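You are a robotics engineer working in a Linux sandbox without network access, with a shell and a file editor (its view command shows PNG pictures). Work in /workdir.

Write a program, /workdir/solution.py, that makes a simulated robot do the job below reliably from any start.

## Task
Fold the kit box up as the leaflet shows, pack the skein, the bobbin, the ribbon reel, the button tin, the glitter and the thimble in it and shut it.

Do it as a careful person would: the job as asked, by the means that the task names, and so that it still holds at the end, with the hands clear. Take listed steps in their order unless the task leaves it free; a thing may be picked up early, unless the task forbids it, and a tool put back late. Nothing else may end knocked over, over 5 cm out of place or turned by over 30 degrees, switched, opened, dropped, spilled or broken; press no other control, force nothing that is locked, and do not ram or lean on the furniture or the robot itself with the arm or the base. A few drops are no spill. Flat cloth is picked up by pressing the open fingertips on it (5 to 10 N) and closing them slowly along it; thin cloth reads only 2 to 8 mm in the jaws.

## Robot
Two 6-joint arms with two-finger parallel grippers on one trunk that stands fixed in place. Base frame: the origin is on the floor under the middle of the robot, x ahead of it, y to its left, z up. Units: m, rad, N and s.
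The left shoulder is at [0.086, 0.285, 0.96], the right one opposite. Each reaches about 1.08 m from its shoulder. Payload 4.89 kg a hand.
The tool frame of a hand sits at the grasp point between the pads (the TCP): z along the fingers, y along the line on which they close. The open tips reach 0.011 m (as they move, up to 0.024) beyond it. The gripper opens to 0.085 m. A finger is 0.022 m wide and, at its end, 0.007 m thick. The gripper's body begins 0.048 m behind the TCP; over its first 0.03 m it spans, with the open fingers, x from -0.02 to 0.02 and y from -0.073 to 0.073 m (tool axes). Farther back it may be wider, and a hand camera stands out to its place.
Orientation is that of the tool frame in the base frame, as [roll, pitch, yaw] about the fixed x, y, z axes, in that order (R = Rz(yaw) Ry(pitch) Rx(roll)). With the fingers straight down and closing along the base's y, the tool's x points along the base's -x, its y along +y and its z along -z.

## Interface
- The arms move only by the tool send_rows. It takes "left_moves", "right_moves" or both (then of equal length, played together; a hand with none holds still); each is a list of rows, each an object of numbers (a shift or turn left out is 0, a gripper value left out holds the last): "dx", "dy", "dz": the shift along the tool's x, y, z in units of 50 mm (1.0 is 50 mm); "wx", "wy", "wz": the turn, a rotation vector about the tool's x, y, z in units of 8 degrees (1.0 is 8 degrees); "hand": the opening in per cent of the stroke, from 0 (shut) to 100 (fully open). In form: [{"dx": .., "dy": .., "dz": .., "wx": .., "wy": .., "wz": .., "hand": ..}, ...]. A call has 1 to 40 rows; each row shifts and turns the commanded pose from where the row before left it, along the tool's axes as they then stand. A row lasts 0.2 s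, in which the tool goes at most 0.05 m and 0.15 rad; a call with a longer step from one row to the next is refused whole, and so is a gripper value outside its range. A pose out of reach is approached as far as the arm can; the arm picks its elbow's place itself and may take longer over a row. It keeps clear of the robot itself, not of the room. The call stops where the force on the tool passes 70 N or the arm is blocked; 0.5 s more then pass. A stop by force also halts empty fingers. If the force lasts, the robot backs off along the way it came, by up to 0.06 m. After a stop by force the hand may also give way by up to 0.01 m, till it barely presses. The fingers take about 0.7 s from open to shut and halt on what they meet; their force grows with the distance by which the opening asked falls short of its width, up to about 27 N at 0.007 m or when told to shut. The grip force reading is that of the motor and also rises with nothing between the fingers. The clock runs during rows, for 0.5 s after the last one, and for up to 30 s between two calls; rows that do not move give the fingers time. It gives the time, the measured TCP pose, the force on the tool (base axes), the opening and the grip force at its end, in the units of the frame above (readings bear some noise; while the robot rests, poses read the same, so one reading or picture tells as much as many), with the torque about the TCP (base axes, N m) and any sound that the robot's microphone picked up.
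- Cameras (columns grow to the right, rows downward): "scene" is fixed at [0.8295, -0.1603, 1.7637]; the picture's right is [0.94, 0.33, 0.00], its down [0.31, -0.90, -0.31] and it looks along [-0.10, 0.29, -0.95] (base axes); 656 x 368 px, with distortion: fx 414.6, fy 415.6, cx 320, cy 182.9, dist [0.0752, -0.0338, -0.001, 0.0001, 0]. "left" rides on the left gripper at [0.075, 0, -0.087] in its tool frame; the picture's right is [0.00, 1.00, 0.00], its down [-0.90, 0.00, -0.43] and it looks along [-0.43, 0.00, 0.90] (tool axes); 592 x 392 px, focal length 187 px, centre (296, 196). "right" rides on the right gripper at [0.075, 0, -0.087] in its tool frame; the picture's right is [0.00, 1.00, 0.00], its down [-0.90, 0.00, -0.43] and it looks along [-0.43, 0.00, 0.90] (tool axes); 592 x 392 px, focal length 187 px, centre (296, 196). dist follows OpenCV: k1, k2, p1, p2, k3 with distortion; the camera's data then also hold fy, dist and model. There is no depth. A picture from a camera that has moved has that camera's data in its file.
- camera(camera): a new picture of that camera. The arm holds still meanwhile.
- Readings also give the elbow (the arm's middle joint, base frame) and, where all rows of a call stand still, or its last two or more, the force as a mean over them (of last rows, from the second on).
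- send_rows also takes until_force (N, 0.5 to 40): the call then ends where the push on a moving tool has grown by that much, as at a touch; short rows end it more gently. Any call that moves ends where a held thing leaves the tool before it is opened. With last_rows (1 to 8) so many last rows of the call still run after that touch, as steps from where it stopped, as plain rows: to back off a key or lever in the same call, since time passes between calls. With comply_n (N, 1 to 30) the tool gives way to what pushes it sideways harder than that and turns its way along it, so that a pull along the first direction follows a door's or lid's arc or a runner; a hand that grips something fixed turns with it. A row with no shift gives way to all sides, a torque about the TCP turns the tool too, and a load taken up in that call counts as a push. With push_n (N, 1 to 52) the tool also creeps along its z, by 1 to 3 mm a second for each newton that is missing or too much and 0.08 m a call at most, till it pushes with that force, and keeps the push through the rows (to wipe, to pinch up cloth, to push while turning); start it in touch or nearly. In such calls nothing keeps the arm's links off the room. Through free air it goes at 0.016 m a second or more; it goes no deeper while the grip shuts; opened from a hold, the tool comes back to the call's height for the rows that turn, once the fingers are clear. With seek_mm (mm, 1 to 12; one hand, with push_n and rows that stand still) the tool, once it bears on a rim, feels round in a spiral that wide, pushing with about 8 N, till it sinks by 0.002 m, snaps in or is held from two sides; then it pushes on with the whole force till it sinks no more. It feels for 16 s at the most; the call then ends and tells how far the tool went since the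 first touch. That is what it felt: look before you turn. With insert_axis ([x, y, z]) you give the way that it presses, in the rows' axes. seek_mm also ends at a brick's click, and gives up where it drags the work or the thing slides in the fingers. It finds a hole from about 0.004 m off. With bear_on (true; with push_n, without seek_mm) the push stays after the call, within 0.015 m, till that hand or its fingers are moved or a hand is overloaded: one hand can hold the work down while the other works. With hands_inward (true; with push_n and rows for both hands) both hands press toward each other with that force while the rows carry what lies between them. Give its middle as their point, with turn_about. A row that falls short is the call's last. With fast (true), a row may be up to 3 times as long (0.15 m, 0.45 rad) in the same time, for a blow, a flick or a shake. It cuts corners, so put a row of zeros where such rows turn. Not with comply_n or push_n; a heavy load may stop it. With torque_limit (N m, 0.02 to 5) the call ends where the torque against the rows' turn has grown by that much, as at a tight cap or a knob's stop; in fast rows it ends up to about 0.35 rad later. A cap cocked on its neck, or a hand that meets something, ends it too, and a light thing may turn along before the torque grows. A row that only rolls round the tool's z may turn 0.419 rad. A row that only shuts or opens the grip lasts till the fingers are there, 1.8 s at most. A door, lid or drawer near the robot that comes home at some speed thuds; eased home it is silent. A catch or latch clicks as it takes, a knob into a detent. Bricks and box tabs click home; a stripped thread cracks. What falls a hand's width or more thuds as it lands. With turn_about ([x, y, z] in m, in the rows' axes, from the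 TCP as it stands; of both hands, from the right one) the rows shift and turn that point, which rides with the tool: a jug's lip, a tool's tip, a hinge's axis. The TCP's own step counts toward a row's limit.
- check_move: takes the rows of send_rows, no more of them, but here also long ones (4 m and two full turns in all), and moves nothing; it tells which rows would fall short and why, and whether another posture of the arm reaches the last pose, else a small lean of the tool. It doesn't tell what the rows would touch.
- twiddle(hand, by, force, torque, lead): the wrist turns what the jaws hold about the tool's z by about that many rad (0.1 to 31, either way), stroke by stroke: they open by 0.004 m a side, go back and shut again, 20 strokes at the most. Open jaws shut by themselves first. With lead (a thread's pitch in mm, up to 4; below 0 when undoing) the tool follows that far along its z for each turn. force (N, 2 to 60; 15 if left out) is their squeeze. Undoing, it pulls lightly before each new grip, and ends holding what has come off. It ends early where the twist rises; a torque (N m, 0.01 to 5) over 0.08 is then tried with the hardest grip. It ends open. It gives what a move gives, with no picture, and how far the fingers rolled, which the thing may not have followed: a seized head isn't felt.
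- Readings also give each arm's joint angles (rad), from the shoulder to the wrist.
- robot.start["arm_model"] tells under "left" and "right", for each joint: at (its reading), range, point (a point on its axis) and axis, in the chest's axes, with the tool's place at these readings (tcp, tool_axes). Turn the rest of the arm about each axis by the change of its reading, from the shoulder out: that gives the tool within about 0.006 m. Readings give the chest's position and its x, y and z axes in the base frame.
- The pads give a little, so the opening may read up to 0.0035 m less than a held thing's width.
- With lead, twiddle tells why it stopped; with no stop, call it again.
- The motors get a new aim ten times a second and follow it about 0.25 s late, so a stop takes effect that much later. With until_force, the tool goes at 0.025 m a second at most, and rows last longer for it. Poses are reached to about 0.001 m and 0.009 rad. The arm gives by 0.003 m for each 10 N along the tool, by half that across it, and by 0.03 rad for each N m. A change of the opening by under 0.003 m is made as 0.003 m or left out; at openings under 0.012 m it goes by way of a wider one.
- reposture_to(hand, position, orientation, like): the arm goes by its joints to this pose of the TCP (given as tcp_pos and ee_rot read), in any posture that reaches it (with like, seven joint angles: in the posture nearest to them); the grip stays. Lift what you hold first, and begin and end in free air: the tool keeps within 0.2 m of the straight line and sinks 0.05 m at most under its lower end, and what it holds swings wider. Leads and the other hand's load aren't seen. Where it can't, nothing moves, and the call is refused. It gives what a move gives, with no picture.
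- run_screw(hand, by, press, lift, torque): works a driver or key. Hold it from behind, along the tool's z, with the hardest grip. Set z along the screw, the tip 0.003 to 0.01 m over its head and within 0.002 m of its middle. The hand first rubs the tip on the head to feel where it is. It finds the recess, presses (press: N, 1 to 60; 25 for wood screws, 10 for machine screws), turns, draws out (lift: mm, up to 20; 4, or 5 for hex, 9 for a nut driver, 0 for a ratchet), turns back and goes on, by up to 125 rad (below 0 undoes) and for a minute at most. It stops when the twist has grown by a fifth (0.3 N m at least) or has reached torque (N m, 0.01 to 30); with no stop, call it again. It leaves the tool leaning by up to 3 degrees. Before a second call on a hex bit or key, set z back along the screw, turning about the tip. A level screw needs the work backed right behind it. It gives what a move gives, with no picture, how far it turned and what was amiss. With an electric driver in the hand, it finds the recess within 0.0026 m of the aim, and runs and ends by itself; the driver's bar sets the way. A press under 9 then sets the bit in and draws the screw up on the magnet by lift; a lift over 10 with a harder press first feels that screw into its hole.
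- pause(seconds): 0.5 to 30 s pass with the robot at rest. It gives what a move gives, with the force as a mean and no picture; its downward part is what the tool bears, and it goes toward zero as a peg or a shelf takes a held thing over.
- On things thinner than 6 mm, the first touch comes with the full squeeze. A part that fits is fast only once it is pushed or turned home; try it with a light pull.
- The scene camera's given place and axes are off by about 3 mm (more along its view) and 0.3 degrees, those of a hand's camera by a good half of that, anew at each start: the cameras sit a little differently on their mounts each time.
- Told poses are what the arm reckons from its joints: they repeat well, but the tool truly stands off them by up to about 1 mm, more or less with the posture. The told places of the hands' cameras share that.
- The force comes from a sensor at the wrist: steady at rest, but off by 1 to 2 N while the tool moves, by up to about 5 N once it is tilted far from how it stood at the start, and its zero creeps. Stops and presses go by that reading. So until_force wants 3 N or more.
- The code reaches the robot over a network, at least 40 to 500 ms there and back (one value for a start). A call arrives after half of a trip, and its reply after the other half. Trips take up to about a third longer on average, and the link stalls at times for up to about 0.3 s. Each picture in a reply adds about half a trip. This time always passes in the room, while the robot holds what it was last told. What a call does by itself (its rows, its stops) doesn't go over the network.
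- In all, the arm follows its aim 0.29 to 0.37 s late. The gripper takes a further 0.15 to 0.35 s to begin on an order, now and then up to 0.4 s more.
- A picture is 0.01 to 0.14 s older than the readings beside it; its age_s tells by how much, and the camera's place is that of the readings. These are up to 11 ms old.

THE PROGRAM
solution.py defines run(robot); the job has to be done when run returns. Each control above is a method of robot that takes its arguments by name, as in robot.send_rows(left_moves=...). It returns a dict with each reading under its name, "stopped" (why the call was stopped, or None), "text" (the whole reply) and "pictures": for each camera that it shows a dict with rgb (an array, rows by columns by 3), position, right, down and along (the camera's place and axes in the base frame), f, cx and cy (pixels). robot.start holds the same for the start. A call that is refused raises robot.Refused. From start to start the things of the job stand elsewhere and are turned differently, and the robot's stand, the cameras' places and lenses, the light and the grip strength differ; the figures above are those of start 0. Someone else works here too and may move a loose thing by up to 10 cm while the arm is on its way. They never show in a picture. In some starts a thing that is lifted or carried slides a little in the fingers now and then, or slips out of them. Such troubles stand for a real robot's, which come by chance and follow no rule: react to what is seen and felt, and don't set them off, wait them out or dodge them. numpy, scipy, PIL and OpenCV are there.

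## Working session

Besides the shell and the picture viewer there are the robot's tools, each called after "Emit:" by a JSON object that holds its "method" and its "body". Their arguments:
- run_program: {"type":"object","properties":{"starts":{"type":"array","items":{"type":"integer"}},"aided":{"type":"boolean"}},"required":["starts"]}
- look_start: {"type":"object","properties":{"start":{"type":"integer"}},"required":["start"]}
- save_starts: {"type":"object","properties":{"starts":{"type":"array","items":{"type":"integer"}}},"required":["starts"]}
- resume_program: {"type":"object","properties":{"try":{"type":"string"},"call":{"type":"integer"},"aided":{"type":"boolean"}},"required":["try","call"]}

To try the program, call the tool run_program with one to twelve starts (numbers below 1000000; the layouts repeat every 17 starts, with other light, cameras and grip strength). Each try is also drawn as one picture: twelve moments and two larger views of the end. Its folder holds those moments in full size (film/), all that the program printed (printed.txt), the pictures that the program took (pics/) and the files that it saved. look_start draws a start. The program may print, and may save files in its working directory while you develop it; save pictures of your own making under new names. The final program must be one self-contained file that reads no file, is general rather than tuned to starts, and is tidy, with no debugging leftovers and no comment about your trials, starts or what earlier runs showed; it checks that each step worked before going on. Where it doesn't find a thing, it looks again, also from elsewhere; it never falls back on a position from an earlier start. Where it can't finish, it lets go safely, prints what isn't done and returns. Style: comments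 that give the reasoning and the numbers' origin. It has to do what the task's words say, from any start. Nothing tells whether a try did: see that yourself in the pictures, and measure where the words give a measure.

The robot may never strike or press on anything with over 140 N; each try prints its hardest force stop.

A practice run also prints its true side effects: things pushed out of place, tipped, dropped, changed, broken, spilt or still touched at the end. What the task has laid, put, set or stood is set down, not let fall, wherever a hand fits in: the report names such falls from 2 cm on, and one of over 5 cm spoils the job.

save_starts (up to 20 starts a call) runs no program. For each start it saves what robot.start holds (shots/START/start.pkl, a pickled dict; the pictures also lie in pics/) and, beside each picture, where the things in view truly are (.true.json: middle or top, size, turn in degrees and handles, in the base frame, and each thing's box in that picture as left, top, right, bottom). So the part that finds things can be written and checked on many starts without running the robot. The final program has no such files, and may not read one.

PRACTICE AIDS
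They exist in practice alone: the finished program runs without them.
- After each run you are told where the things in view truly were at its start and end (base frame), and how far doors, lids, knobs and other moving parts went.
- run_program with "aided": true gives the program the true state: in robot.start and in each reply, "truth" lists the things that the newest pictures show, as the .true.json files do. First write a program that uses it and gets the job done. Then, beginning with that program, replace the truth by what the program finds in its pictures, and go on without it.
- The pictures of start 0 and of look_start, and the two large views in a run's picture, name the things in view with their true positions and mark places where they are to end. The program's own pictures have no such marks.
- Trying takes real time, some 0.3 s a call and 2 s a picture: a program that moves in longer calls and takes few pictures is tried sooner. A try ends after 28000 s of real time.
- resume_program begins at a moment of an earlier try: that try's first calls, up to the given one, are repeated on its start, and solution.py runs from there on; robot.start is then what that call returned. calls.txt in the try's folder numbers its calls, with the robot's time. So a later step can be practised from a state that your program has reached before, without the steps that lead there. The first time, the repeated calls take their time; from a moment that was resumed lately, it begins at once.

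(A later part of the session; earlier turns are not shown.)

```bash
cd /workdir && cat src/l_pack.py src/k_steps.py src/l_shut.py
```

```text
# ---------------------------------------------------------------------------------------------
# Packing
# ---------------------------------------------------------------------------------------------

# The corners (u, v) of the part of the floor that ears, wings and flap keep clear of as the lid
# comes down.
PACKING = vec(-76, -78), vec(68, 78)
# A place (u, v) for each thing, the skein lying along v.  Packed in order, things and fingers
# then keep 10 from each other and from the walls.
SLOTS = {'skein': (-2, 32), 'bobbin': (46, 37), 'ribbon reel': (-6, -53), 'button tin': (45, -31),
         'glitter': (-48, -8), 'thimble': (-47, 42)}


# A thing in a hand, and the tool's pose in the thing's frame.
Load = collections.namedtuple('Load', 'side thing grasp')


def spare_room(thing, poses):
    """How far inside the packing area a thing lies, at each of these poses in the box's frame."""
    outline = thing.outline(poses)[..., :2]
    return np.minimum(outline - PACKING[0], PACKING[1] - outline).min((1, 2))


def is_packed(job, thing, slack=4):
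    """Whether a thing lies in the packing area, give or take what pictures can tell."""
    return spare_room(thing, (invert(job.box.frame) @ thing.frame)[None])[0] > -slack


def opening_for(thing, slope):
    """13 to spare a side; less where the jaws slope (a sine), or the lower one would be in the
    table before they are round the thing."""
    return thing.width + 26 - 22 * abs(slope)


def grasps(thing):
    """Costs, and tool poses in a thing's frame, for taking it by its sides.  The hand leans to
    reach far, best away from its camera; a round thing lets the jaws stay level then."""
    is_round = thing.tip != 90
    costs, poses = [], []
    for camera, lean, roll in itertools.product(
            range(0, 360, 15 if is_round else 180), (-25, -12, 0, 12, 22, 30, 37, 44),
            (0,) if is_round else (0, -10, 10, -20, 20, -27, 27, -33, 33, -38, 38)):
        axes = turn(heading(camera), roll) @ tool(camera, camera + 180, lean)
        # The pads' lowest corner stays 2.5 over the table, also while the jaws are still open.
        wide = opening_for(thing, axes[2, 1])
        low = 2.5 + PAD_X * abs(axes[2, 0]) + (wide / 2 + 5) * abs(axes[2, 1])
        middle = UP * thing.height * (0.7 if is_round else 0.5)
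        beyond = min((middle[2] - low) / -axes[2, 2], 11)
        if beyond > -5:
            poses.append(frame(middle + (beyond - reach(thing.width)) * axes[:, 2], axes))
            costs.append(abs(lean) / 20 + (roll / 14) ** 2)
    return np.array(costs), np.array(poses)


def places_in_box(job, thing):
    """Costs, and poses in the box's frame, of the free places nearest to a thing's slot."""
    offsets = np.arange(-10, 11) * np.abs(np.arange(-10, 11)) ** 0.5 * 3.5
    slot = vec(*SLOTS[thing.name], CARD)
    spots = grid(frame(slot), offsets, offsets).reshape(-1, 3)
    poses = np.array([level(spot, 90) for spot in spots[norm(spots - slot).argsort()]])
    free = job.room.clearance(thing.outline(job.box.frame @ poses) + 5 * UP) > 5
    poses = poses[free & (spare_room(thing, poses) >= 0)][:50]
    yaws = range(0, 360, 180 if thing.tip == 90 else 15)
    poses = np.concatenate([poses @ level(0 * UP, yaw) for yaw in yaws])
    return norm(poses[:, :3, 3] - slot) / 8, poses


def places_on_table(job, thing):
    """The same for free places on the table near the box, where both arms reach well."""
    box, offsets = job.box, span(-360, 360, 30)
    spots = grid(box.frame, offsets, offsets).reshape(-1, 3)
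    costs = norm(spots - box.origin) / 100 + norm(spots - thing.frame[:3, 3]) / 200
    free = ((job.room.clearance(spots[:, None] + 30 * UP) > 85) & (norm(spots - box.origin) > 150)
            & (carry(invert(job.room.table), spots)[:, :2].min(1) > 60)
            & (norm(spots - thing.frame[:3, 3]) > 60) & (spots[:, 0] < 870))
    order = np.flatnonzero(free)[costs[free].argsort()][:30]
    swings = (0, -30, 30, -60, 60)
    poses = [invert(box.frame) @ level(spots[i], azimuth(thing.frame[:3, 0]) + swing)
             for i in order for swing in swings]
    return (costs[order, None] + np.abs(swings) / 100).ravel(), np.reshape(poses, (-1, 4, 4))


def take(job, side, name, grasp):
    """Take a thing from where it stands."""
    hands, thing = job.hands, job.room.things[name]
    pose, wide = thing.frame @ grasp, opening_for(thing, grasp[2, 1])
    hands.travel({side: (shifted(pose, -75 * pose[:3, 2]), wide)})
    hands.go(side, shifted(pose, -42 * pose[:3, 2]), touch='things')
    job.load = Load(side, job.room.things.pop(name), grasp)
    # Feeling its way, as the thing may have been moved since the last picture.
    if hands.go(side, pose, step=5, touch='things', until_force=6):
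        raise Trouble('a finger met something on the way down')
    # Jaws told to shut press with up to 45 N, which would crack the reel.  They go in by their
    # least step, which adds 20 N at most, till they hold firmly; the soft skein takes several.
    for opening in np.arange(thing.width - 2.5, 0.3 * thing.width, -3.2):
        hands.grip(side, opening, 'things')
        if hands.holds(side, 10):
            break
    hands.expect_hold(side, 0, wide - 4)


def bring(job, goal):
    """Carry the held thing, level, to over its `goal` in the box's frame.  It goes only as high as
    it has to, so that it would not fall far."""
    hands, (side, thing, grasp) = job.hands, job.load
    start, end = hands.pose[side] @ invert(grasp), job.box.frame @ goal
    yaw, swing = azimuth(start[:3, 0]), wrap(azimuth(end[:3, 0]) - azimuth(start[:3, 0]))
    shift = end[:3, 3] - start[:3, 3]
    # Of the two ways to turn, the one that does not take the last joint past its stop.
    for swing in (swing, swing - math.copysign(360, swing)):
        count = math.ceil(max(norm(shift[:2]) / 15, abs(swing) / 7, 1))
        poses = np.array([level(start[:3, 3] + share * shift, yaw + share * swing)
                          for share in np.linspace(0, 1, count + 1)])
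        if Posture(side, poses @ grasp).smooth():
            break
    heights, above = np.full(len(poses), np.inf), np.full(len(poses), True)
    for height in range(112, 10, -6):
        poses[:, 2, 3] = job.room.top + height
        spheres = Posture(side, poses @ grasp).spheres(thing.width)
        free = np.minimum(job.room.clearance(thing.outline(poses)), job.room.gap(spheres)) > 13
        above &= free | (heights == np.inf)
        heights[above & free] = height
    if heights.max() == np.inf:
        raise NoWay('something is in the way')
    # Rising and sinking by 10 a step at most, it is up in good time.
    steps = np.arange(len(poses))
    slopes = 10 * (np.abs(steps - steps[:, None]) - 1).clip(0)
    poses[:, 2, 3] = job.room.top + (heights - slopes).max(1)
    hands.go(side, *poses @ grasp, step=20, touch='things')
    hands.expect_hold(side, 0, STROKE)


def put(job, goal):
    """Lower the held thing till it stands, which is early if it has slid in the fingers."""
    hands, (side, thing, grasp) = job.hands, job.load
    thing = thing.moved(job.box.frame @ goal)
    pose = thing.frame @ grasp
    height = hands.pose[side][2, 3] - pose[2, 3]
    hands.go(side, shifted(pose, height * UP), touch='things')
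    if height > 50:
        hands.go(side, shifted(pose, 45 * UP), step=15, touch='things')
    hands.go(side, shifted(pose, -1.5 * UP), step=5, touch='things', until_force=4)
    if hands.pose[side][2, 3] > pose[2, 3] + 20:
        hands.go(side, shifted(pose, height * UP), step=15)
        raise Trouble('it met something on the way down')
    hands.grip(side, max(hands.width(side), thing.width) + 8, 'things')
    job.load = None
    hands.go(side, shifted(pose, -35 * pose[:3, 2]), shifted(pose, 50 * UP - 35 * pose[:3, 2]),
             step=15, touch='things')
    job.room.things[thing.name] = thing


def deliver(job, side, goal):
    bring(job, goal)
    put(job, goal)


def fetch(job, side, name, grasp, goal):
    take(job, side, name, grasp)
    deliver(job, side, goal)


def best_goals(job, side, thing, grasp, places, count):
    """The few cheapest (cost, goal) among `places` for a thing that is held in this way."""
    costs, goals = places
    poses = job.box.frame @ goals @ grasp
    near = Posture(side, poses).spare > 1
    if not near.any():
        return []
    rows = np.stack([poses[near] @ frame(-back * UP) for back in (0, 18, 35)], axis=1)
    costs = costs[near] + job.rate(side, rows, thing.width + 8, 'things')[0]
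    return [(costs[i], goals[near][i]) for i in costs.argsort()[:count] if costs[i] < np.inf]


def plan_fetch(job, name, find_places):
    """The cheapest Way to bring a thing to one of the places that find_places gives, or None."""
    without = job.twin()
    thing = without.room.things.pop(name)
    (costs, poses), places, options = grasps(thing), find_places(without, thing), []
    rows = thing.frame @ np.stack([poses @ frame(-75 * UP), poses], axis=1)
    for side in OTHER:
        totals = costs + without.rate(side, rows, np.repeat(opening_for(thing, poses[:, 2, 1]), 2),
                                      'things')[0]
        options += [(totals[i], i, side) for i in totals.argsort()[:12] if totals[i] < np.inf]
    best = None
    for total, i, side in sorted(options) if len(places[0]) else ():
        if best and total + places[0].min() + 1 > best.cost:
            break
        variants = [(costs[i] + cost, (side, name, poses[i], goal))
                    for cost, goal in best_goals(without, side, thing, poses[i], places, 5)]
        way = job.plan(fetch, variants, job.parking)
        best = way if way and (not best or way.cost < best.cost) else best
    return best


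def plan_deliver(job, find_places):
    """The same for the thing that is held."""
    side, thing, grasp = job.load
    goals = best_goals(job, side, thing, grasp, find_places(job, thing), 30)
    return job.plan(deliver, [(cost, (side, goal)) for cost, goal in goals], job.parking)


def plan_pack(job, name):
    """Straight into the box; or, if the hand has to lean too far for that, first nearer to it."""
    if job.load:
        thing, plan = job.load.thing, functools.partial(plan_deliver, job)
    else:
        thing, plan = job.room.things[name], functools.partial(plan_fetch, job, name)
    direct = plan(places_in_box)
    if direct and (direct.cost < 6 or norm(thing.frame[:3, 3] - job.box.origin) < 280):
        return direct
    way = plan(places_on_table) or direct
    if way is None:
        raise NoWay('the arms have no way to do it')
    return way


# ---------------------------------------------------------------------------------------------
# The ways of doing each fold
# ---------------------------------------------------------------------------------------------

def plan_bend(job, name):
    """The pin stands nearly in line with the push, or the blank would turn about it.  For the
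    flap it stands well onto the lid, or the lid would rise instead."""
    _, crease, out, _ = PANELS[name]
    kind, along = name.split()[-1], np.cross(UP, out)
    depths = {'side': (126, 150, 100), 'wing': (109, 135, 87), 'flap': (96, 115, 130)}[kind]
    spots = [(abs(off) / 40 + i / 5, *(crease - depth * out + off * along)[:2])
             for i, depth in enumerate(depths) for off in (-25, 0, 25)]
    variants = [(abs(off) / 40 + abs(lean) / 3, (side, name, off, camera, lean))
                for side in OTHER for off in (0, -20, 20) for camera in (0, 180)
                for lean in (0, -8, 8)]
    shapes = [job.box.bent({name: angle}) for angle in (45, 90, 135, 165)]
    return job.plan(bend, variants, pins(job, spots), shapes)


def plan_ear(job, name):
    end, hand = np.sign(PANELS[name][1][:2])
    spots = [(abs(u + 30) / 100 + abs(v + 20) / 100, end * u, hand * v)
             for u in (-70, -30, 10) for v in (-50, -20, 10)]
    variants = [(abs(cos(camera)), (side, name, camera))
                for side in OTHER for camera in range(0, 360, 45)]
    shapes = [job.box.bent({name: angle}) for angle in (-40, 45, 90, 135, 165)]
    return job.plan(bend_ear, variants, pins(job, spots), shapes)


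def plan_two(job, first, second, stands, shapes):
    """A step that one hand begins while the other pins the box, and that both finish."""
    ways = [job.plan(second, [(0, (side, hand))]) for side in OTHER for hand in HANDED]
    way = job.plan(first, [(way.cost, way.arguments) for way in ways if way], stands, shapes)
    return way and way._replace(sequel=second)


def plan_front(job, name):
    spots = [(abs(u + 35) / 100, u, v) for u in (-35, -70, -120) for v in (-35, 0, 35)]
    shapes = [job.box.bent({'front wall': 90, 'wall top': 90})]
    rolled = job.box.angle['wall top'] + job.box.angle['inner wall']
    scripts = (raise_front, roll) if rolled < 65 else (catch_front, roll_again)
    return plan_two(job, *scripts, pins(job, spots), shapes)


def plan_back(job, name):
    spots = [(0, u, v) for u in (0, 30) for v in (-35, 0, 35)]
    variants = [(abs(slant - 40) / 20, (side, hand, camera, slant)) for side in OTHER
                for hand in HANDED for camera in (0, 180) for slant in (25, 40, 55)]
    shapes = [job.box.bent({'back wall': angle}) for angle in (45, 75, 95)]
    return job.plan(raise_back, variants, pins(job, spots), shapes)


def plan_shut(job, name):
    # The pin bears on the middle of the front wall's top, as the floor is taken up by now.
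    stands, away = [], 45 * UP + 45 * heading(job.box.yaw)
    for hand, toward, lean in itertools.product(HANDED, (75, 55, 30, 0), (30, 45)):
        axes = tool(hand * toward, hand * toward, lean)
        edge = vec(84, hand * 35, 54.5)
        stands.append(Stand(0, job.box.pose(edge, axes, TIP + PAD_X * U), 18, away))
    shapes = [job.box.bent(AJAR)]
    return plan_two(job, lower_lid, tuck, lambda side: stands, shapes)


def plan_drag(job, goal):
    variants = [(abs(along) / 60 + abs(lean) / 20, (side, goal, hand, along, camera, lean))
                for hand in HANDED if abs(job.box.angle[f'{HANDED[hand]} side'] - 90) < 25
                for side in OTHER for along in (-45, -25, 0, 25, 45) for camera in (0, 180)
                for lean in (0, -20, 20)]
    shapes = [job.box.moved(pose) for pose in between(job.box.frame, goal, 4)]
    return job.plan(drag, variants, job.parking, shapes)


# A fold: how it is planned, the angles that it leaves, and the least angle that will do for each
# panel that is looked at afterwards.
Fold = collections.namedtuple('Fold', 'plan angles least')


def leaflet_folds():
    """The folds in the leaflet's order."""
    folds = {}
    for hand in (RIGHT, LEFT):
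        # Bending a side far over presses its ears on the floor, which leaves them bent outward.
        side, ears = f'{hand} side', (f'{hand} front ear', f'{hand} back ear')
        folds[side] = Fold(plan_bend, {side: 90, **dict.fromkeys(ears, -40)},
                           {side: 82, **dict.fromkeys(ears, -90)})
    for ear in (f'{hand} {end} ear' for end in ('front', 'back') for hand in (RIGHT, LEFT)):
        folds[ear] = Fold(plan_ear, {ear: 90}, {ear: 80})
    folds['front wall'] = Fold(plan_front, dict.fromkeys(LOCKED, 89.5), {'front wall': 80})
    for wing in ('right wing', 'left wing'):
        folds[wing] = Fold(plan_bend, {wing: 90}, {wing: 84})
    folds['flap'] = Fold(plan_bend, {'flap': 70}, {'flap': 52})
    folds['back wall'] = Fold(plan_back, {'back wall': 32, 'lid': 1}, {'back wall': 18})
    folds['lid'] = Fold(plan_shut, {'back wall': 90, 'lid': 91, 'flap': 90}, {'back wall': 80})
    return folds


FOLDS = leaflet_folds()


# ---------------------------------------------------------------------------------------------
# Where the box is best worked on
# ---------------------------------------------------------------------------------------------

# Runs of folds that are best done in one place, and the (x, y, yaw) where to begin the search for
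# it: there the arms' model has most room for them.
STAGES = [(list(FOLDS)[:7], [(600, 100, 0)]),
          (list(FOLDS)[7:11], [(670, 100, 10), (660, 250, -35)]),
          (list(FOLDS)[11:], [(540, 150, 40), (640, 0, -30)])]


def forecast(job, pose, names):
    """The cost of these folds with the box at a pose; infinite if one cannot be done there."""
    trial, total = job.twin(), 0
    trial.place_box(job.box.moved(pose))
    states = {}
    for name in names:
        states[name], trial.room.box = trial.box, trial.box.bent(FOLDS[name].angles)
    # The late folds are the most demanding, so they are asked first.
    for name in reversed(names):
        trial.room.box = states[name]
        way = FOLDS[name].plan(trial, name)
        if way is None:
            return np.inf
        total += max(way.cost - 4, 0)     # up to 4 is what any fold may cost in a good place
    return total


def free_places(job):
    """Level frames to which the box can be slid without sweeping anything or leaving the table."""
    box, room = job.box, job.room
    rim = np.vstack([carry(pose, np.insert(EDGES[name][0][::4], 2, 0, axis=1))
                     for name, pose in box.moved(np.eye(4)).panel_frames().items()
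                     if name != 'wall top' and name != 'floor'])
    solids = room.fixed_solids() + [thing.solid() for thing in room.things.values()
                                    if not is_packed(job, thing)]
    # While the lid is flat, the pin needs the table under it and under the floor.  Later the box
    # has to stand on the table with room to spare, as the raised lid's weight hangs out behind.
    borne = ([(u, v, 0) for u in (-280, 65) for v in (-70, 70)] if box.angle['back wall'] < 15
             else [(u, v, 0) for u in (-100, 95) for v in (-100, 100)])

    def gaps(poses):
        points = rim @ poses[:, :3, :3].transpose(0, 2, 1) + poses[:, None, :3, 3]
        return np.array([solid.distance(points).min() for solid in solids])

    need = np.minimum(gaps(box.frame[None]) - 3, 15)
    within_reach = range(460, 760, 30), range(-200, 360, 25), range(-60, 61, 10)
    for x, y, yaw in itertools.product(*within_reach):
        pose = level(vec(x, y, room.top), yaw)
        far, angle = apart(box.frame, pose)
        if far < 260 and carry(invert(room.table) @ pose, borne)[:, :2].min() > 5:
            way = between(box.frame, pose, math.ceil((far + 6 * angle) / 20) + 1)
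            yield pose, lambda way=way: (gaps(way[-1:]) > need).all() and (gaps(way) > need).all()


def best_move(job, names):
    """A planned drag to where these folds go well, or None if it is best to stay."""
    def scaled(x, y, yaw):
        return vec(x / 50, y / 90, yaw / 20)

    spots = next(spots for stage, spots in STAGES if names[-1] in stage)
    best = (forecast(job, job.box.frame, names) - 2, None)
    if best[0] <= 0:
        return None
    places = list(free_places(job))
    points = np.reshape([scaled(*pose[:2, 3], azimuth(pose[:3, 0])) for pose, _ in places], (-1, 3))
    rank = np.min([norm(points - scaled(*spot)) for spot in spots], axis=0)
    rank += 0.3 * norm(points - scaled(*job.box.origin[:2], job.box.yaw))
    budget = 40
    while budget > 0 and best[0] > 1 and rank.min(initial=np.inf) < np.inf:
        i = rank.argmin()
        rank[i], (pose, is_free) = np.inf, places[i]
        if is_free():
            cost = forecast(job, pose, names)
            way = plan_drag(job, pose) if cost < best[0] else None
            best = (cost, way) if way else best
            # Try somewhere else next, and not for long once there is a place that will do.
            rank += 1.5 * np.exp(-norm(points - points[i]) ** 2)
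            budget -= 1 if best[0] == np.inf else 4
    return best[1]


# ---------------------------------------------------------------------------------------------
# Shutting the lid
# ---------------------------------------------------------------------------------------------

LID_CREASE = vec(-HALF_U, 0, 53)    # once the back wall stands
AJAR = {'back wall': 88, 'lid': 48}  # as far as the lid goes while the other hand pins the box


def on_lid(job, hand, slope, off=vec(0, 0, 0)):
    """The pose of the shut hand that holds the lid down at a slope, near its free end.  It works
    left (`hand` 1) or right (-1) of the middle, and leans that way to make room for the other."""
    lean = min((90 - slope) * 0.45, 22)
    point = swung(LID_CREASE + hand * 50 * V, U, 140, slope, 1.5 + PAD_X * sin(lean))
    return job.box.pose(point + off, tool(hand * 90, hand * 90, lean), TIP + hand * 7 * V)


def lower_lid(job, side, hand):
    """Push the back wall up from behind, and the lid over."""
    def at(point):
        return job.box.pose(point + hand * 50 * V, tool(hand * 90), TIP + hand * 7 * V)

    job.hands.travel({side: (at(vec(-310, 0, 220)), 0)})
    track = [at(vec(-310, 0, 75))]
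    track += [at(swung(vec(-HALF_U, 0, CARD / 2), -U, 216, angle) - 22 * UP)
              for angle in span(30, 90, 6)]
    track += [on_lid(job, hand, slope) for slope in (84, 76, 66, 56, 48, 41)]
    job.hands.go(side, *track, step=20, touch='card', shapes=())
    job.box.angle.update(AJAR)


def tuck(job, side, hand):
    """Take the lid over with the other hand, fold the flap in behind the front wall and press the
    lid down, while the first hand stands behind the box."""
    hands, other, how = job.hands, OTHER[side], dict(touch='card', shapes=(), close=True)
    crease = LID_CREASE - hand * 25 * V

    def straddling(slope, lower, rise=0):
        # One open finger lies on the lid, 42 from its corner, and the other at `lower`.
        upper = swung(crease, U, LID - 42, slope, 1.5)
        u, _, z = lower - upper
        opening, slant = math.hypot(u, z), math.degrees(math.atan2(-z, u))
        return job.box.pose((upper + lower) / 2 + rise * UP, tool(-hand * 90, 0, slant),
                            reach(opening) * UP), opening

    def on_flap(slope, angle, rise=0, depth=23):
        corner = swung(crease, U, LID, slope)
        return straddling(slope, swung(corner, U, depth, slope - angle, 1.5), rise)

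    def behind(u, z):
        return job.box.pose(vec(u, crease[1], z), tool(180, 180, 15), reach(70) * UP), 70

    flap = job.box.angle['flap']
    hands.travel({side: (on_lid(job, hand, 41), 0), other: on_flap(28, flap, 75)},
                 touch='card', shapes=())
    hands.go(side, on_lid(job, hand, 35), on_lid(job, hand, 29), step=8, **how)
    job.box.angle['lid'] = 60
    glance(job)
    hands.go(other, on_flap(28, flap, 25), on_flap(28, flap, 10), on_flap(28, flap),
             on_flap(25, flap + 3), on_flap(22, flap + 7), **how)
    hands.go(side, on_lid(job, hand, 29, vec(-10, hand * 10, 25)),
             job.box.pose(vec(-60, hand * 80, 130), tool(hand * 135, hand * 120, 15)),
             behind(-125, 90), **how)
    hands.go(side, behind(-112, 38), behind(-97, 38), step=10, **how)
    hands.go(other, *[on_flap(*way) for way in ((20, 84), (19, 92), (18, 98), (18, 104), (15, 104),
                                                (12, 104), (9, 104, 0, 20))], **how)
    hands.go(other, *[straddling(slope, vec(u, crease[1], z)) for slope, u, z
                      in ((6, 84, 60), (3, 90, 59), (0, 94, 58), (-1.5, 94, 57))], **how)
    hands.wait(5)
    hands.nudge(other, 10 * UP, step=3, **how)
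    hands.nudge(other, 60 * UP, **how)
    hands.go(side, behind(-122, 38), behind(-142, 100), step=10, **how)
```

```bash
cd /workdir && cat src/j_fold.py; cat d_log.py d_run.py d_x.py emb.py
```

```text
# ---------------------------------------------------------------------------------------------
# Folding
# ---------------------------------------------------------------------------------------------

U, V = vec(1, 0, 0), vec(0, 1, 0)
HANDED = {-1: RIGHT, 1: LEFT}


def support(axes, direction):
    """How far the shut tips' end stands out from its middle along a direction."""
    return PAD_X * abs(axes[:, 0] @ direction) + PAD_Y * abs(axes[:, 1] @ direction)


def pins(job, spots):
    """Stands that pin the card at one of these (cost, u, v).  The shut fingers lean along their
    width, the way in which they are stiff, to make room for the other hand."""
    stands = []
    for (cost, u, v), toward, lean in itertools.product(spots, range(0, 360, 30), (12, 22, 30)):
        for camera in (toward, toward + 180):
            axes = tool(camera, toward, lean)
            pose = job.box.pose(vec(u, v, CARD + support(axes, UP)), axes)
            stands.append(Stand(cost + abs(lean - 22) / 30, pose, 30))
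    return lambda side: stands


def pusher(job, out, camera, lean):
    """The poses that put the lower edge of the fingers' flat face at a point, where that face
    looks against `out` and leans sideways only."""
    axes = tool(azimuth(out) + camera, azimuth(out) + 90, lean)
    spot = TIP - PAD_X * cos(camera) * U
    return lambda point: job.box.pose(point + PAD_Y * abs(axes[2, 1]) * UP, axes, spot)


def pry(job, side, at, crease, out, radius, angle):
    """Lift a flat panel by its free edge: the pads skim the table up to it, press against it
    and take it up with them by friction.  It springs back to about half of `angle`."""
    hands, outward = job.hands, job.box.frame[:3, :3] @ out

    def beside(far, z):
        return at((crease + (radius + far) * out) * (1, 1, 0) + z * UP)

    hands.travel({side: (beside(7, 80), 0)})
    hands.go(side, beside(7, 6), touch='card')
    hands.go(side, beside(7, -3.5), step=1.2, touch='card')     # slowly, as the table is hard
    push, low = hands.force(side)[2], hands.measured(side)[2, 3]
    if push > 2.5:
        # The pads would stick on the table, so they go 0.4 over it; from 2 up they slip off the
        # card.  The push tells roughly how far to ease off, and the reading then what is left.
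        skim = push / hands.STIFFNESS - 3.1
        hands.go(side, beside(7, skim), beside(3.5, skim), step=3, touch='card')
        skim -= max(hands.measured(side)[2, 3] - low - 0.4, 0)
    else:
        # The blank overhangs the table here, so they can go 2 under the card ...
        sag = hands.pose[side][2, 3] - low
        skim = sag - 2
        hands.go(side, beside(7, skim), beside(0.5, skim), step=3, touch='card')
        if hands.force(side) @ outward > 7:
            # ... unless the table's edge lies just outside the card's, and is in their way.
            hands.go(side, beside(7, skim), beside(7, sag + 1), step=3, touch='card')
            skim = sag + 1
    bite = beside(-7.5, skim)       # aimed 7.5 into the edge, for 17 N
    hands.go(side, beside(1, skim), bite, step=4, touch='card')
    # Harder after a slip, but not so hard that the blank slides out from under the pin.
    hands.press(side, -outward, min(17 + 4 * job.failures, 25), 5 + 2 * job.failures)
    more = hands.pose[side][:3, 3] - bite[:3, 3]
    hands.go(side, *[shifted(at(swung(crease, out, radius - 7.5, a, -2.5)), more)
                     for a in span(0, angle, 5.5)[1:]], touch='card')
    hands.go(side, at(swung(crease, out, radius + 8, angle + 1, -2)),
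             at(swung(crease, out, radius + 10, angle / 2 - 5)), step=20, touch='card')


# Card springs back to 0.58 of the angle that it was held at for some seconds.  For each kind of
# panel: its depth, the angle to hold it at, and the seconds.  Sides and wings then stand square;
# the flap stays at 70, as it must be pushed in from outside when the lid comes down.
BENDS = {'side': (SIDE, 168, 5), 'wing': (FLAP, 160, 4), 'flap': (FLAP, 130, 4)}


def further(job):
    """How much further to bend a panel that has sprung back too far; more would lay it flat."""
    return min(5 * job.failures, 10)


def bend(job, side, name, along, camera, lean):
    """Bend a side, a wing or the flap up, pushing `along` from the middle of its crease."""
    hands, now = job.hands, job.box.angle[name]
    _, crease, out, _ = PANELS[name]
    crease = crease + along * np.cross(UP, out)
    radius, angle, seconds = BENDS[name.split()[-1]]
    at, grasp = pusher(job, out, camera, lean), radius - 8.5
    how = dict(step=20, touch='card', shapes=[job.box.bent({name: 0})])

    def pushing(a):
        # Up to square the flat face pushes the edge, and from there on the tips push the back.
        point = swung(crease, out, radius, a, -1.5) - np.interp(a, (50, 90), (14, 8.5)) * UP
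        point = point if a < 90 else swung(crease, out, grasp, a, -1.5)
        return at(vec(*point[:2], max(point[2], 4)))

    first = max(20, now - 25)
    behind = swung(crease, out, radius + 10, first) * (1, 1, 0)
    if now < 20:
        pry(job, side, at, crease, out, radius, 55)
    else:
        hands.travel({side: (at(behind + 85 * UP), 0)})
        angle += further(job)
    hands.go(side, at(behind + 4.5 * UP), *map(pushing, span(first, angle, 7)), **how)
    hands.wait(seconds)
    clear = swung(crease, out, grasp, 95, -20)
    hands.go(side, *map(pushing, span(angle, 105, 15)), at(clear), at(clear + 55 * UP), **how)


def bend_ear(job, side, name, camera):
    """Sweep an ear round into the box, from outside, where bending the side has left it."""
    _, crease, out, _ = PANELS[name]
    inward = -np.sign(crease[1]) * V
    crease = vec(crease[0], np.sign(crease[1]) * HALF_V, 9)

    def at(angle, gap=0, rise=0):
        # Leaning a little keeps the wider part of the fingers off the ear's top.
        back = out * sin(angle) - inward * cos(angle)
        axes = tool(camera, azimuth(back), np.interp(angle, (0, 100), (4, 11)))
        point = swung(crease, out, 40, angle, -CARD / 2 - gap - support(axes, back), inward)
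        return job.box.pose(point + rise * UP, axes)

    hands, how = job.hands, dict(touch='card', shapes=[job.box.bent({name: 180})])
    first, last = min(job.box.angle[name] - 8, 30), 162 + further(job)
    hands.travel({side: (at(first, 8, 75), 0)})
    hands.go(side, at(first, 8), *map(at, span(first, last, 15)), **how)
    hands.wait(3)
    hands.go(side, *map(at, span(last, 72, 20)), at(72, 0, 75), step=25, **how)


def raise_front(job, side, hand):
    """Raise the front wall, iron its top over, and roll the inner wall half way down."""
    hands, at, v = job.hands, pusher(job, U, 180, 0), -hand * 8 * V
    floor, top = vec(HALF_U, 0, CARD / 2) + v, vec(HALF_U, 0, 53) + v
    how = dict(touch='card', shapes=())
    if job.box.corners()['inner wall'][:, 2].max() < job.room.top + 11:
        pry(job, side, at, vec(140, 0, CARD / 2) + v, U, 52, 62)
    else:
        hands.travel({side: (at(vec(202, 0, 90) + v), 0)})
    track = [vec(202, 0, 4) + v]
    for angle in span(8, 104, 6):
        point = swung(floor, U, 99 if angle > 20 else 102, angle, -1.5)
        track.append(point - min(14, point[2] - 4) * UP)
    # The top is only 6.5 wide, so that push may have bent the crease beyond it alone.  The wall is
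    # let back and pushed up again at 8 from that crease, where the top has twice its leverage.
    track += [vec(u, 0, z) + v for u, z in ((105, 92), (152, 80), (150, 54))]
    hands.go(side, *map(at, track), step=20, **how)
    hands.go(side, *[at(swung(floor, U, 65, angle)) for angle in span(56, 92, 9)], step=10, **how)
    hands.go(side, *[job.box.pose(swung(top, UP, 14.5, angle, 0, -U), tool(180, 180, angle / 5),
                                  TIP + PAD_X * U) for angle in span(30, 110, 10)], **how)
    # The crease needs force and time to yield at that short lever.
    hands.press(side, -UP, 24, 7)
    hands.wait(3)
    hands.expect_height(side, 50, 60)       # 55 on a top that lies flat, 62 on one that stands
    # The wall stays upright as long as its creases are kept bent hard, and once the inner wall
    # hangs at 45 it hooks behind the ears.
    hands.go(side, *[hanging(job, hand, angle) for angle in span(15, 45, 5)], step=10, **how)


def rolling(job, u, v, z):
    """The pose of the hand that rolls the inner wall down, with its tips' front edge at a point.
    It leans back just enough to keep off the other hand's camera."""
    return job.box.pose(vec(u, v, z), tool(180, 180, 33), TIP - PAD_X * U)


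def hanging(job, hand, angle):
    """That hand's pose while the inner wall hangs at an angle; it slides down the wall as it goes,
    and over to the middle."""
    crease = vec(80.5, hand * (angle - 55) / 5, 54)
    radius = np.interp(angle, (15, 45, 65), (-2, 28, 42))
    return rolling(job, *swung(crease, -U, radius, angle, 0.5, -UP))


HOLD = (88, 34)     # u and z to aim the holding hand at: 20 into the wall's top, for 28 N
ON_TOP = (45, 58)   # the height that its tips then stay at: 50, or 34 if they miss the top


def holding(job, hand, u, z, v=11, camera=50):
    """The pose of the hand that holds the front wall's top, from the right (`hand` -1) or the
    left (1).  Its tips' lower edge slopes down outward, so it presses down and in at once; with
    `camera` 0 that edge is level."""
    axes = tool(180 + hand * camera, hand * 90, 30)
    return job.box.pose(vec(u, hand * v, z), axes, TIP + hand * 7 * V)


def roll(job, side, hand):
    """Bring the other hand onto the front wall's top, and roll the inner wall down."""
    other, how = OTHER[side], dict(touch='card', shapes=(), close=True)
    job.hands.travel({side: (hanging(job, hand, 45), 0),
                      other: (holding(job, hand, 92, 95, 90), 0)}, touch='card', shapes=())
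    job.hands.go(other, holding(job, hand, 95, 70), **how)
    job.hands.go(other, holding(job, hand, 92, 53), holding(job, hand, *HOLD), step=6, **how)
    roll_down(job, side, hand)


def catch_front(job, side, hand):
    """Push a front wall that has sprung back upright again, and slip onto its top."""
    def behind(angle, gap=0, rise=0):
        u, _, z = swung(vec(HALF_U, 0, CARD / 2), U, WALL, angle)
        return holding(job, hand, u + 7 + gap, z - 14 + rise)

    now, how = job.box.angle['front wall'], dict(touch='card', shapes=())
    job.hands.travel({side: (behind(now, 16, 85), 0)})
    job.hands.go(side, behind(now, 16), *map(behind, span(now, 92, 8)), step=15, **how)
    job.hands.go(side, holding(job, hand, 92, 53), holding(job, hand, 88, 53),
                 holding(job, hand, *HOLD), step=5, **how)


def roll_again(job, side, hand):
    """Bring the other hand onto the inner wall, and roll that down."""
    other = OTHER[side]
    job.hands.expect_height(side, *ON_TOP)
    job.hands.travel({side: (holding(job, hand, *HOLD), 0),
                      other: (rolling(job, 15, -hand * 25, 115), 0)}, touch='card', shapes=())
    job.hands.go(other, rolling(job, 50, -hand * 8, 72), rolling(job, 58, -hand * 4, 45), step=10,
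                 touch='card', shapes=(), close=True)
    roll_down(job, other, hand)


def roll_down(job, side, hand):
    """Roll the inner wall down till its two tabs click into their slots.  They scrape over the
    floor on the way, which takes 20 N, and the other hand holds against that."""
    hands, other, how = job.hands, OTHER[side], dict(touch='card', shapes=(), close=True)
    hold, clicks = functools.partial(holding, job, hand), job.hands.clicks

    def squeeze(*ways):
        hands.move({side: [rolling(job, u, hand * 4, z) for u, z, _ in ways],
                    other: [hold(u, HOLD[1]) for _, _, u in ways]}, step=3, **how)

    hands.expect_height(other, *ON_TOP)
    hands.go(side, *[hanging(job, hand, angle) for angle in (45, 55, 65)], step=10, **how)
    squeeze((70, 15, 86), (75, 17, 84), (79, 19, 83), (83, 21, 82), (86, 22, 81))
    for _ in range(2 if hands.live else 1):
        # Push on, and upward so that friction eases the tabs; then draw and press the wall down.
        for more in range(3, 19, 3):
            if hands.clicks >= clicks + 2 or norm(hands.force(side)) > 36:
                break
            squeeze((86 + more, 22 + more / 4, 81 - 0.6 * more))
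        squeeze((87, 13, 83))
        hands.go(other, hold(83, HOLD[1], camera=0), **how)
        if hands.clicks >= clicks + 2:
            break
    # The inner hand leaves first, as a wall that has not locked would spring up against it.
    hands.move({side: [rolling(job, u, hand * 4, z) for u, z in ((60, 18), (25, 26), (10, 85))],
                other: [hold(86, HOLD[1], camera=0)] * 3}, step=15, **how)
    hands.go(other, hold(86, 75, camera=0), hold(92, 110, 90, 0), **how)


def raise_back(job, side, hand, camera, slant):
    """Raise the back wall, and the lid with it, by a wing.  The hand turns with the wing, from
    leaning back by `slant`.  The wall sinks to about 30 again, but its crease is made."""
    hands, crease = job.hands, vec(-HALF_U, hand * 87, CARD / 2)

    def at(angle, off=0):
        axes = tool(camera, 0, angle - slant)
        return job.box.pose(swung(crease, -U, 138, angle, 16) - off * axes[:, 2], axes)

    without_wing = [job.box.bent({f'{HANDED[hand]} wing': 0})]
    hands.travel({side: (at(0, 90), 34)})
    hands.go(side, at(0), touch='card', shapes=without_wing)
    hands.grip(side, 0, shapes=without_wing)
    hands.expect_hold(side, 1, 8)
    hands.go(side, *map(at, span(0, 88, 6)), step=25, touch='card', shapes=())
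    hands.wait(3)
    hands.go(side, *map(at, span(80, 45, 8)), step=25, touch='card', shapes=())
    hands.grip(side, 42, shapes=())
    hands.go(side, at(45, 85), touch='card', shapes=())


def drag(job, side, goal, hand, along, camera, lean):
    """Take the box by a side that stands, and slide it over the table to the frame `goal`."""
    hands, name = job.hands, f'{HANDED[hand]} side'
    axes = turn(U, hand * (job.box.angle[name] - 90)) @ tool(camera, 0, lean)
    grip = frame(swung(vec(along, hand * HALF_V, CARD / 2), hand * V, 24, job.box.angle[name])
                 - axes @ TIP, axes)
    start, how = job.box.frame, dict(touch='card', shapes=[job.box.bent({name: 0})])
    hands.travel({side: (shifted(start @ grip, 75 * UP), 34)})
    hands.go(side, start @ grip, **how)
    hands.grip(side, 0, shapes=how['shapes'])
    hands.expect_hold(side, 1, 8)
    far, angle = apart(start, goal)
    hands.go(side, *between(start, goal, math.ceil(max(far / 15, angle / 3, 1))) @ grip,
             touch='card', shapes=())
    job.place_box(job.box.moved(goal))
    hands.grip(side, 34, shapes=())
    hands.nudge(side, 75 * UP, touch='card', shapes=[job.box.bent({name: 0})])




# ---- development harness (not part of the final program) ----
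import pickle,traceback,base64,builtins,time
np.set_printoptions(suppress=True,precision=1,linewidth=200)
REC=[]; NCALL=[0]; JOB=[None]; STATES={}; TRUTH={}
def log(*a):
    with open('log.txt','a') as f: builtins.print(*a,file=f)
_call=RealHands.call
def _logged(self,control,**kw):
    r=_call(self,control,**kw); NCALL[0]+=1
    if control=='camera':
        tt=r.get('truth') or []; tt=tt.get('things',tt) if isinstance(tt,dict) else tt
        TRUTH.clear(); TRUTH.update({t['name']:t for t in tt})
        REC.append(dict({k:v for k,v in {**self.reply,**r}.items() if k not in('arm_model','pictures')},n=NCALL[0],box=box_state(self.room.box),mounts=copy.deepcopy(JOB[0].mounts),
            pictures={c:{k:v for k,v in s.items() if k!='rgb'} for c,s in r['pictures'].items()}))
        log(NCALL[0],'  pic',kw['camera'],true_line(self.room.box))
    else:
        ex=[l[:170] for l in r['text'].split('\n') if l and not l.startswith(('left','right','chest','time_s')) and 'as much as was asked' not in l and 'stops so far' not in l]
        out=[]
        for s in OTHER:
            if s+'_moves' in kw or norm(self.force(s))>3:
                p=carry(self.measured(s),TIP); f=self.force(s); b=self.room.box
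                if b is not None: p=carry(invert(b.frame),p); f=f@b.frame[:3,:3]
                out.append(f"{s[0].upper() if s+'_moves' in kw else s[0]}{p.round(1)} F{f.round(0)} w{self.width(s):.1f}"+(f" g{r[s+'_grip_force']:.0f}" if self.width(s)>1.5 and r[s+'_grip_force']>1 else ''))
        log(NCALL[0],'t%.0f'%r['time_s'],' '.join(out),('STOP '+str(r['stopped'])[:75]) if r['stopped'] else '',ex or '')
    return r
RealHands.call=_logged
def box_state(b): return None if b is None else (b.origin.copy(),b.yaw,dict(b.angle))
TNAME={'right side':'left side','left side':'right side','right front ear':'left front ear','left front ear':'right front ear','right back ear':'left back ear','left back ear':'right back ear','right wing':'left lid wing','left wing':'right lid wing','flap':'lid flap'}
def short(n): return ''.join(w[0] for w in n.split()) if ' ' in n else n
def true_line(b):
    if not TRUTH or b is None: return ''
    out=[]
    if 'kit box' in TRUTH:
        t=TRUTH['kit box']; out.append(f"true@{carry(invert(b.frame),1000*vec(*t['centre']))[:2]} {wrap(t['yaw']-90-b.yaw):.1f} tilt{t['tilt']}")
    for n in PANELS:
        t=TRUTH.get('kit box '+TNAME.get(n,n))
        if t and 'now' in t and abs(t['now'])>1: out.append(f"{short(n)}={t['now']:.0f}")
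    for n in SIZES:
        t=TRUTH.get(n)
        if t and (n not in LAST or norm(vec(*t['centre'])-LAST[n]['centre'])>0.004 or t['tilt']!=LAST[n]['tilt']):
            LAST[n]=t; log('    TRUE',n,1000*vec(*t['centre']),'inbox',carry(invert(b.frame),1000*vec(*t['centre'])),'yaw',t['yaw'],'tilt',t['tilt'])
    return ' '.join(out)
LAST={}
def mark(name):
    j=JOB[0]; log('=====',name,'call',NCALL[0])
    st={k:v for k,v in j.__dict__.items() if k not in('hands','room','load')}
    room=dict(j.room.__dict__); room['box']=box_state(j.room.box); room['things']={n:dict(t.__dict__) for n,t in j.room.things.items()}
    STATES[name]=dict(n=NCALL[0],job=copy.deepcopy(st),room=copy.deepcopy(room),pose=dict(j.hands.pose),opening=dict(j.hands.opening),zero=dict(j.hands.zero))
    pickle.dump(STATES,open('states.pkl','wb')); pickle.dump(REC,open('rec.pkl','wb'))
def restore(robot,sts):
    extra='left_tcp_pos' not in robot.start
    class R:
        Refused=robot.Refused
        start=robot.pause(seconds=0.5) if extra else robot.start
        def __getattr__(s,k): return getattr(robot,k)
    j=Job(R()); st=min(sts,key=lambda st:sum(sum(apart(st['pose'][s],j.hands.pose[s])) for s in OTHER)); JOB[0]=j; j.__dict__.update(st['job']); j.room.__dict__.update(st['room']); NCALL[0]=st['n']+extra
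    o,y,a=st['room']['box']; j.room.box=Box(o,y); j.room.box.angle=a
    j.room.things={}
    for n,d in st['room']['things'].items(): t=Thing.__new__(Thing); t.__dict__.update(d); j.room.things[n]=t
    j.hands.pose,j.hands.opening,j.hands.zero=st['pose'],st['opening'],st['zero']
    return j
def guarded(f):
    def run(robot):
        try: f(robot)
        except Exception:
            log(traceback.format_exc()); builtins.print(traceback.format_exc()[-500:])
        pickle.dump(REC,open('rec.pkl','wb'))
    return run

NAMES=list(SIZES)
def est_line(b):
    return f"est@{b.origin.round(1)} {b.yaw:.1f} "+' '.join(f"{short(n)}={a:.0f}" for n,a in b.angle.items() if abs(a)>1)
_locate=locate
def locate(box,pictures,changed=()):
    b,sure=_locate(box,pictures,changed)
    log('    locate',len(pictures),sure,[f'{x:.0f}/{y}' for x,y in [edge_tally(b,pictures,n) for n in [PANELS,*([n] for n in changed)]]],est_line(b),'|',true_line(b))
    return b,sure
_begin=Job.begin
def begin(self,way):
    log('    begin %.1f'%way.cost,way.script.__name__,[a if not isinstance(a,np.ndarray) else '' for a in way.arguments],'least %.0f'%way.trial.least,(carry(invert(self.box.frame),carry(way.stand.pose,TIP)).round(),(way.stand.pose[:3,2]@self.box.frame[:3,:3]).round(2).tolist()) if way.stand and way.stand.force else '')
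    _begin(self,way)
Job.begin=begin
def true_things(job):
    for n in NAMES:
        if n in TRUTH: job.room.things[n]=Thing(n,level(vec(*1000*vec(*TRUTH[n]['centre'][:2]),job.room.top),TRUTH[n]['yaw'] if n=='skein' else 0))

_follow=RealHands.follow
def follow(self,side,poses,opening):
    n=NCALL[0]; _follow(self,side,poses,opening)
    if NCALL[0]>n:
        m=self.measured(side); b=self.pose[side]
        log('    off',side[0],(m[:3,3]-b[:3,3]).round(1),Rotation.from_matrix(m[:3,:3]@b[:3,:3].T).as_rotvec(degrees=True).round(1))
RealHands.follow=follow
def snap(job,*cams):
    for c in cams or ('scene',): job.picture(c)

def print(*a): log('PRINT',*a); builtins.print(*a)


_steps=steps
def steps():
    for purpose,step,args in _steps():
        def wrapped(job,*a,step=step,purpose=purpose):
            JOB[0]=job
            try: step(job,*a)
            except Exception:
                log(traceback.format_exc()); raise
            mark(purpose)
        yield purpose,wrapped,args
_find=find
def find(job,name):
    _find(job,name); t=job.room.things[name]; s=''
    if name in LAST: s=' err %.0f'%norm(t.frame[:2,3]-1000*vec(*LAST[name]['centre'][:2]))
    log('    found',name,t.frame[:2,3],'tip',t.tip,'yaw %.0f'%azimuth(t.frame[:3,0]),'inbox',carry(invert(job.box.frame),t.frame[:3,3])[:2],s)
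_near=match_near
def match_near(room,thing,pictures):
    m=_near(room,thing,pictures)
    if m.views>0.5: log('      near',thing.name,thing.tip,'%.2f/%.1f'%m[1:],len(pictures))
    return m
run=guarded(run)
_roll=roll_down
def roll_down(job,side,hand):
    if job.hands.live: snap(job,side)
    _roll(job,side,hand)
@guarded
def run(robot):
    job=restore(robot,SAVED)
    fold(job,'front wall')
# emb.py MARK RUN... -> d_state.py with the pickled states
import sys,pickle,base64,glob
sts=[pickle.load(open(f'/workdir/runs/{r}/states.pkl','rb'))[sys.argv[1]] for r in sys.argv[2:]]
open('/workdir/d_state.py','w').write('\nSAVED=pickle.loads(base64.b64decode(%r))\n'%base64.b64encode(pickle.dumps(sts)))
print([(r,st['n']) for r,st in zip(sys.argv[2:],sts)])
```

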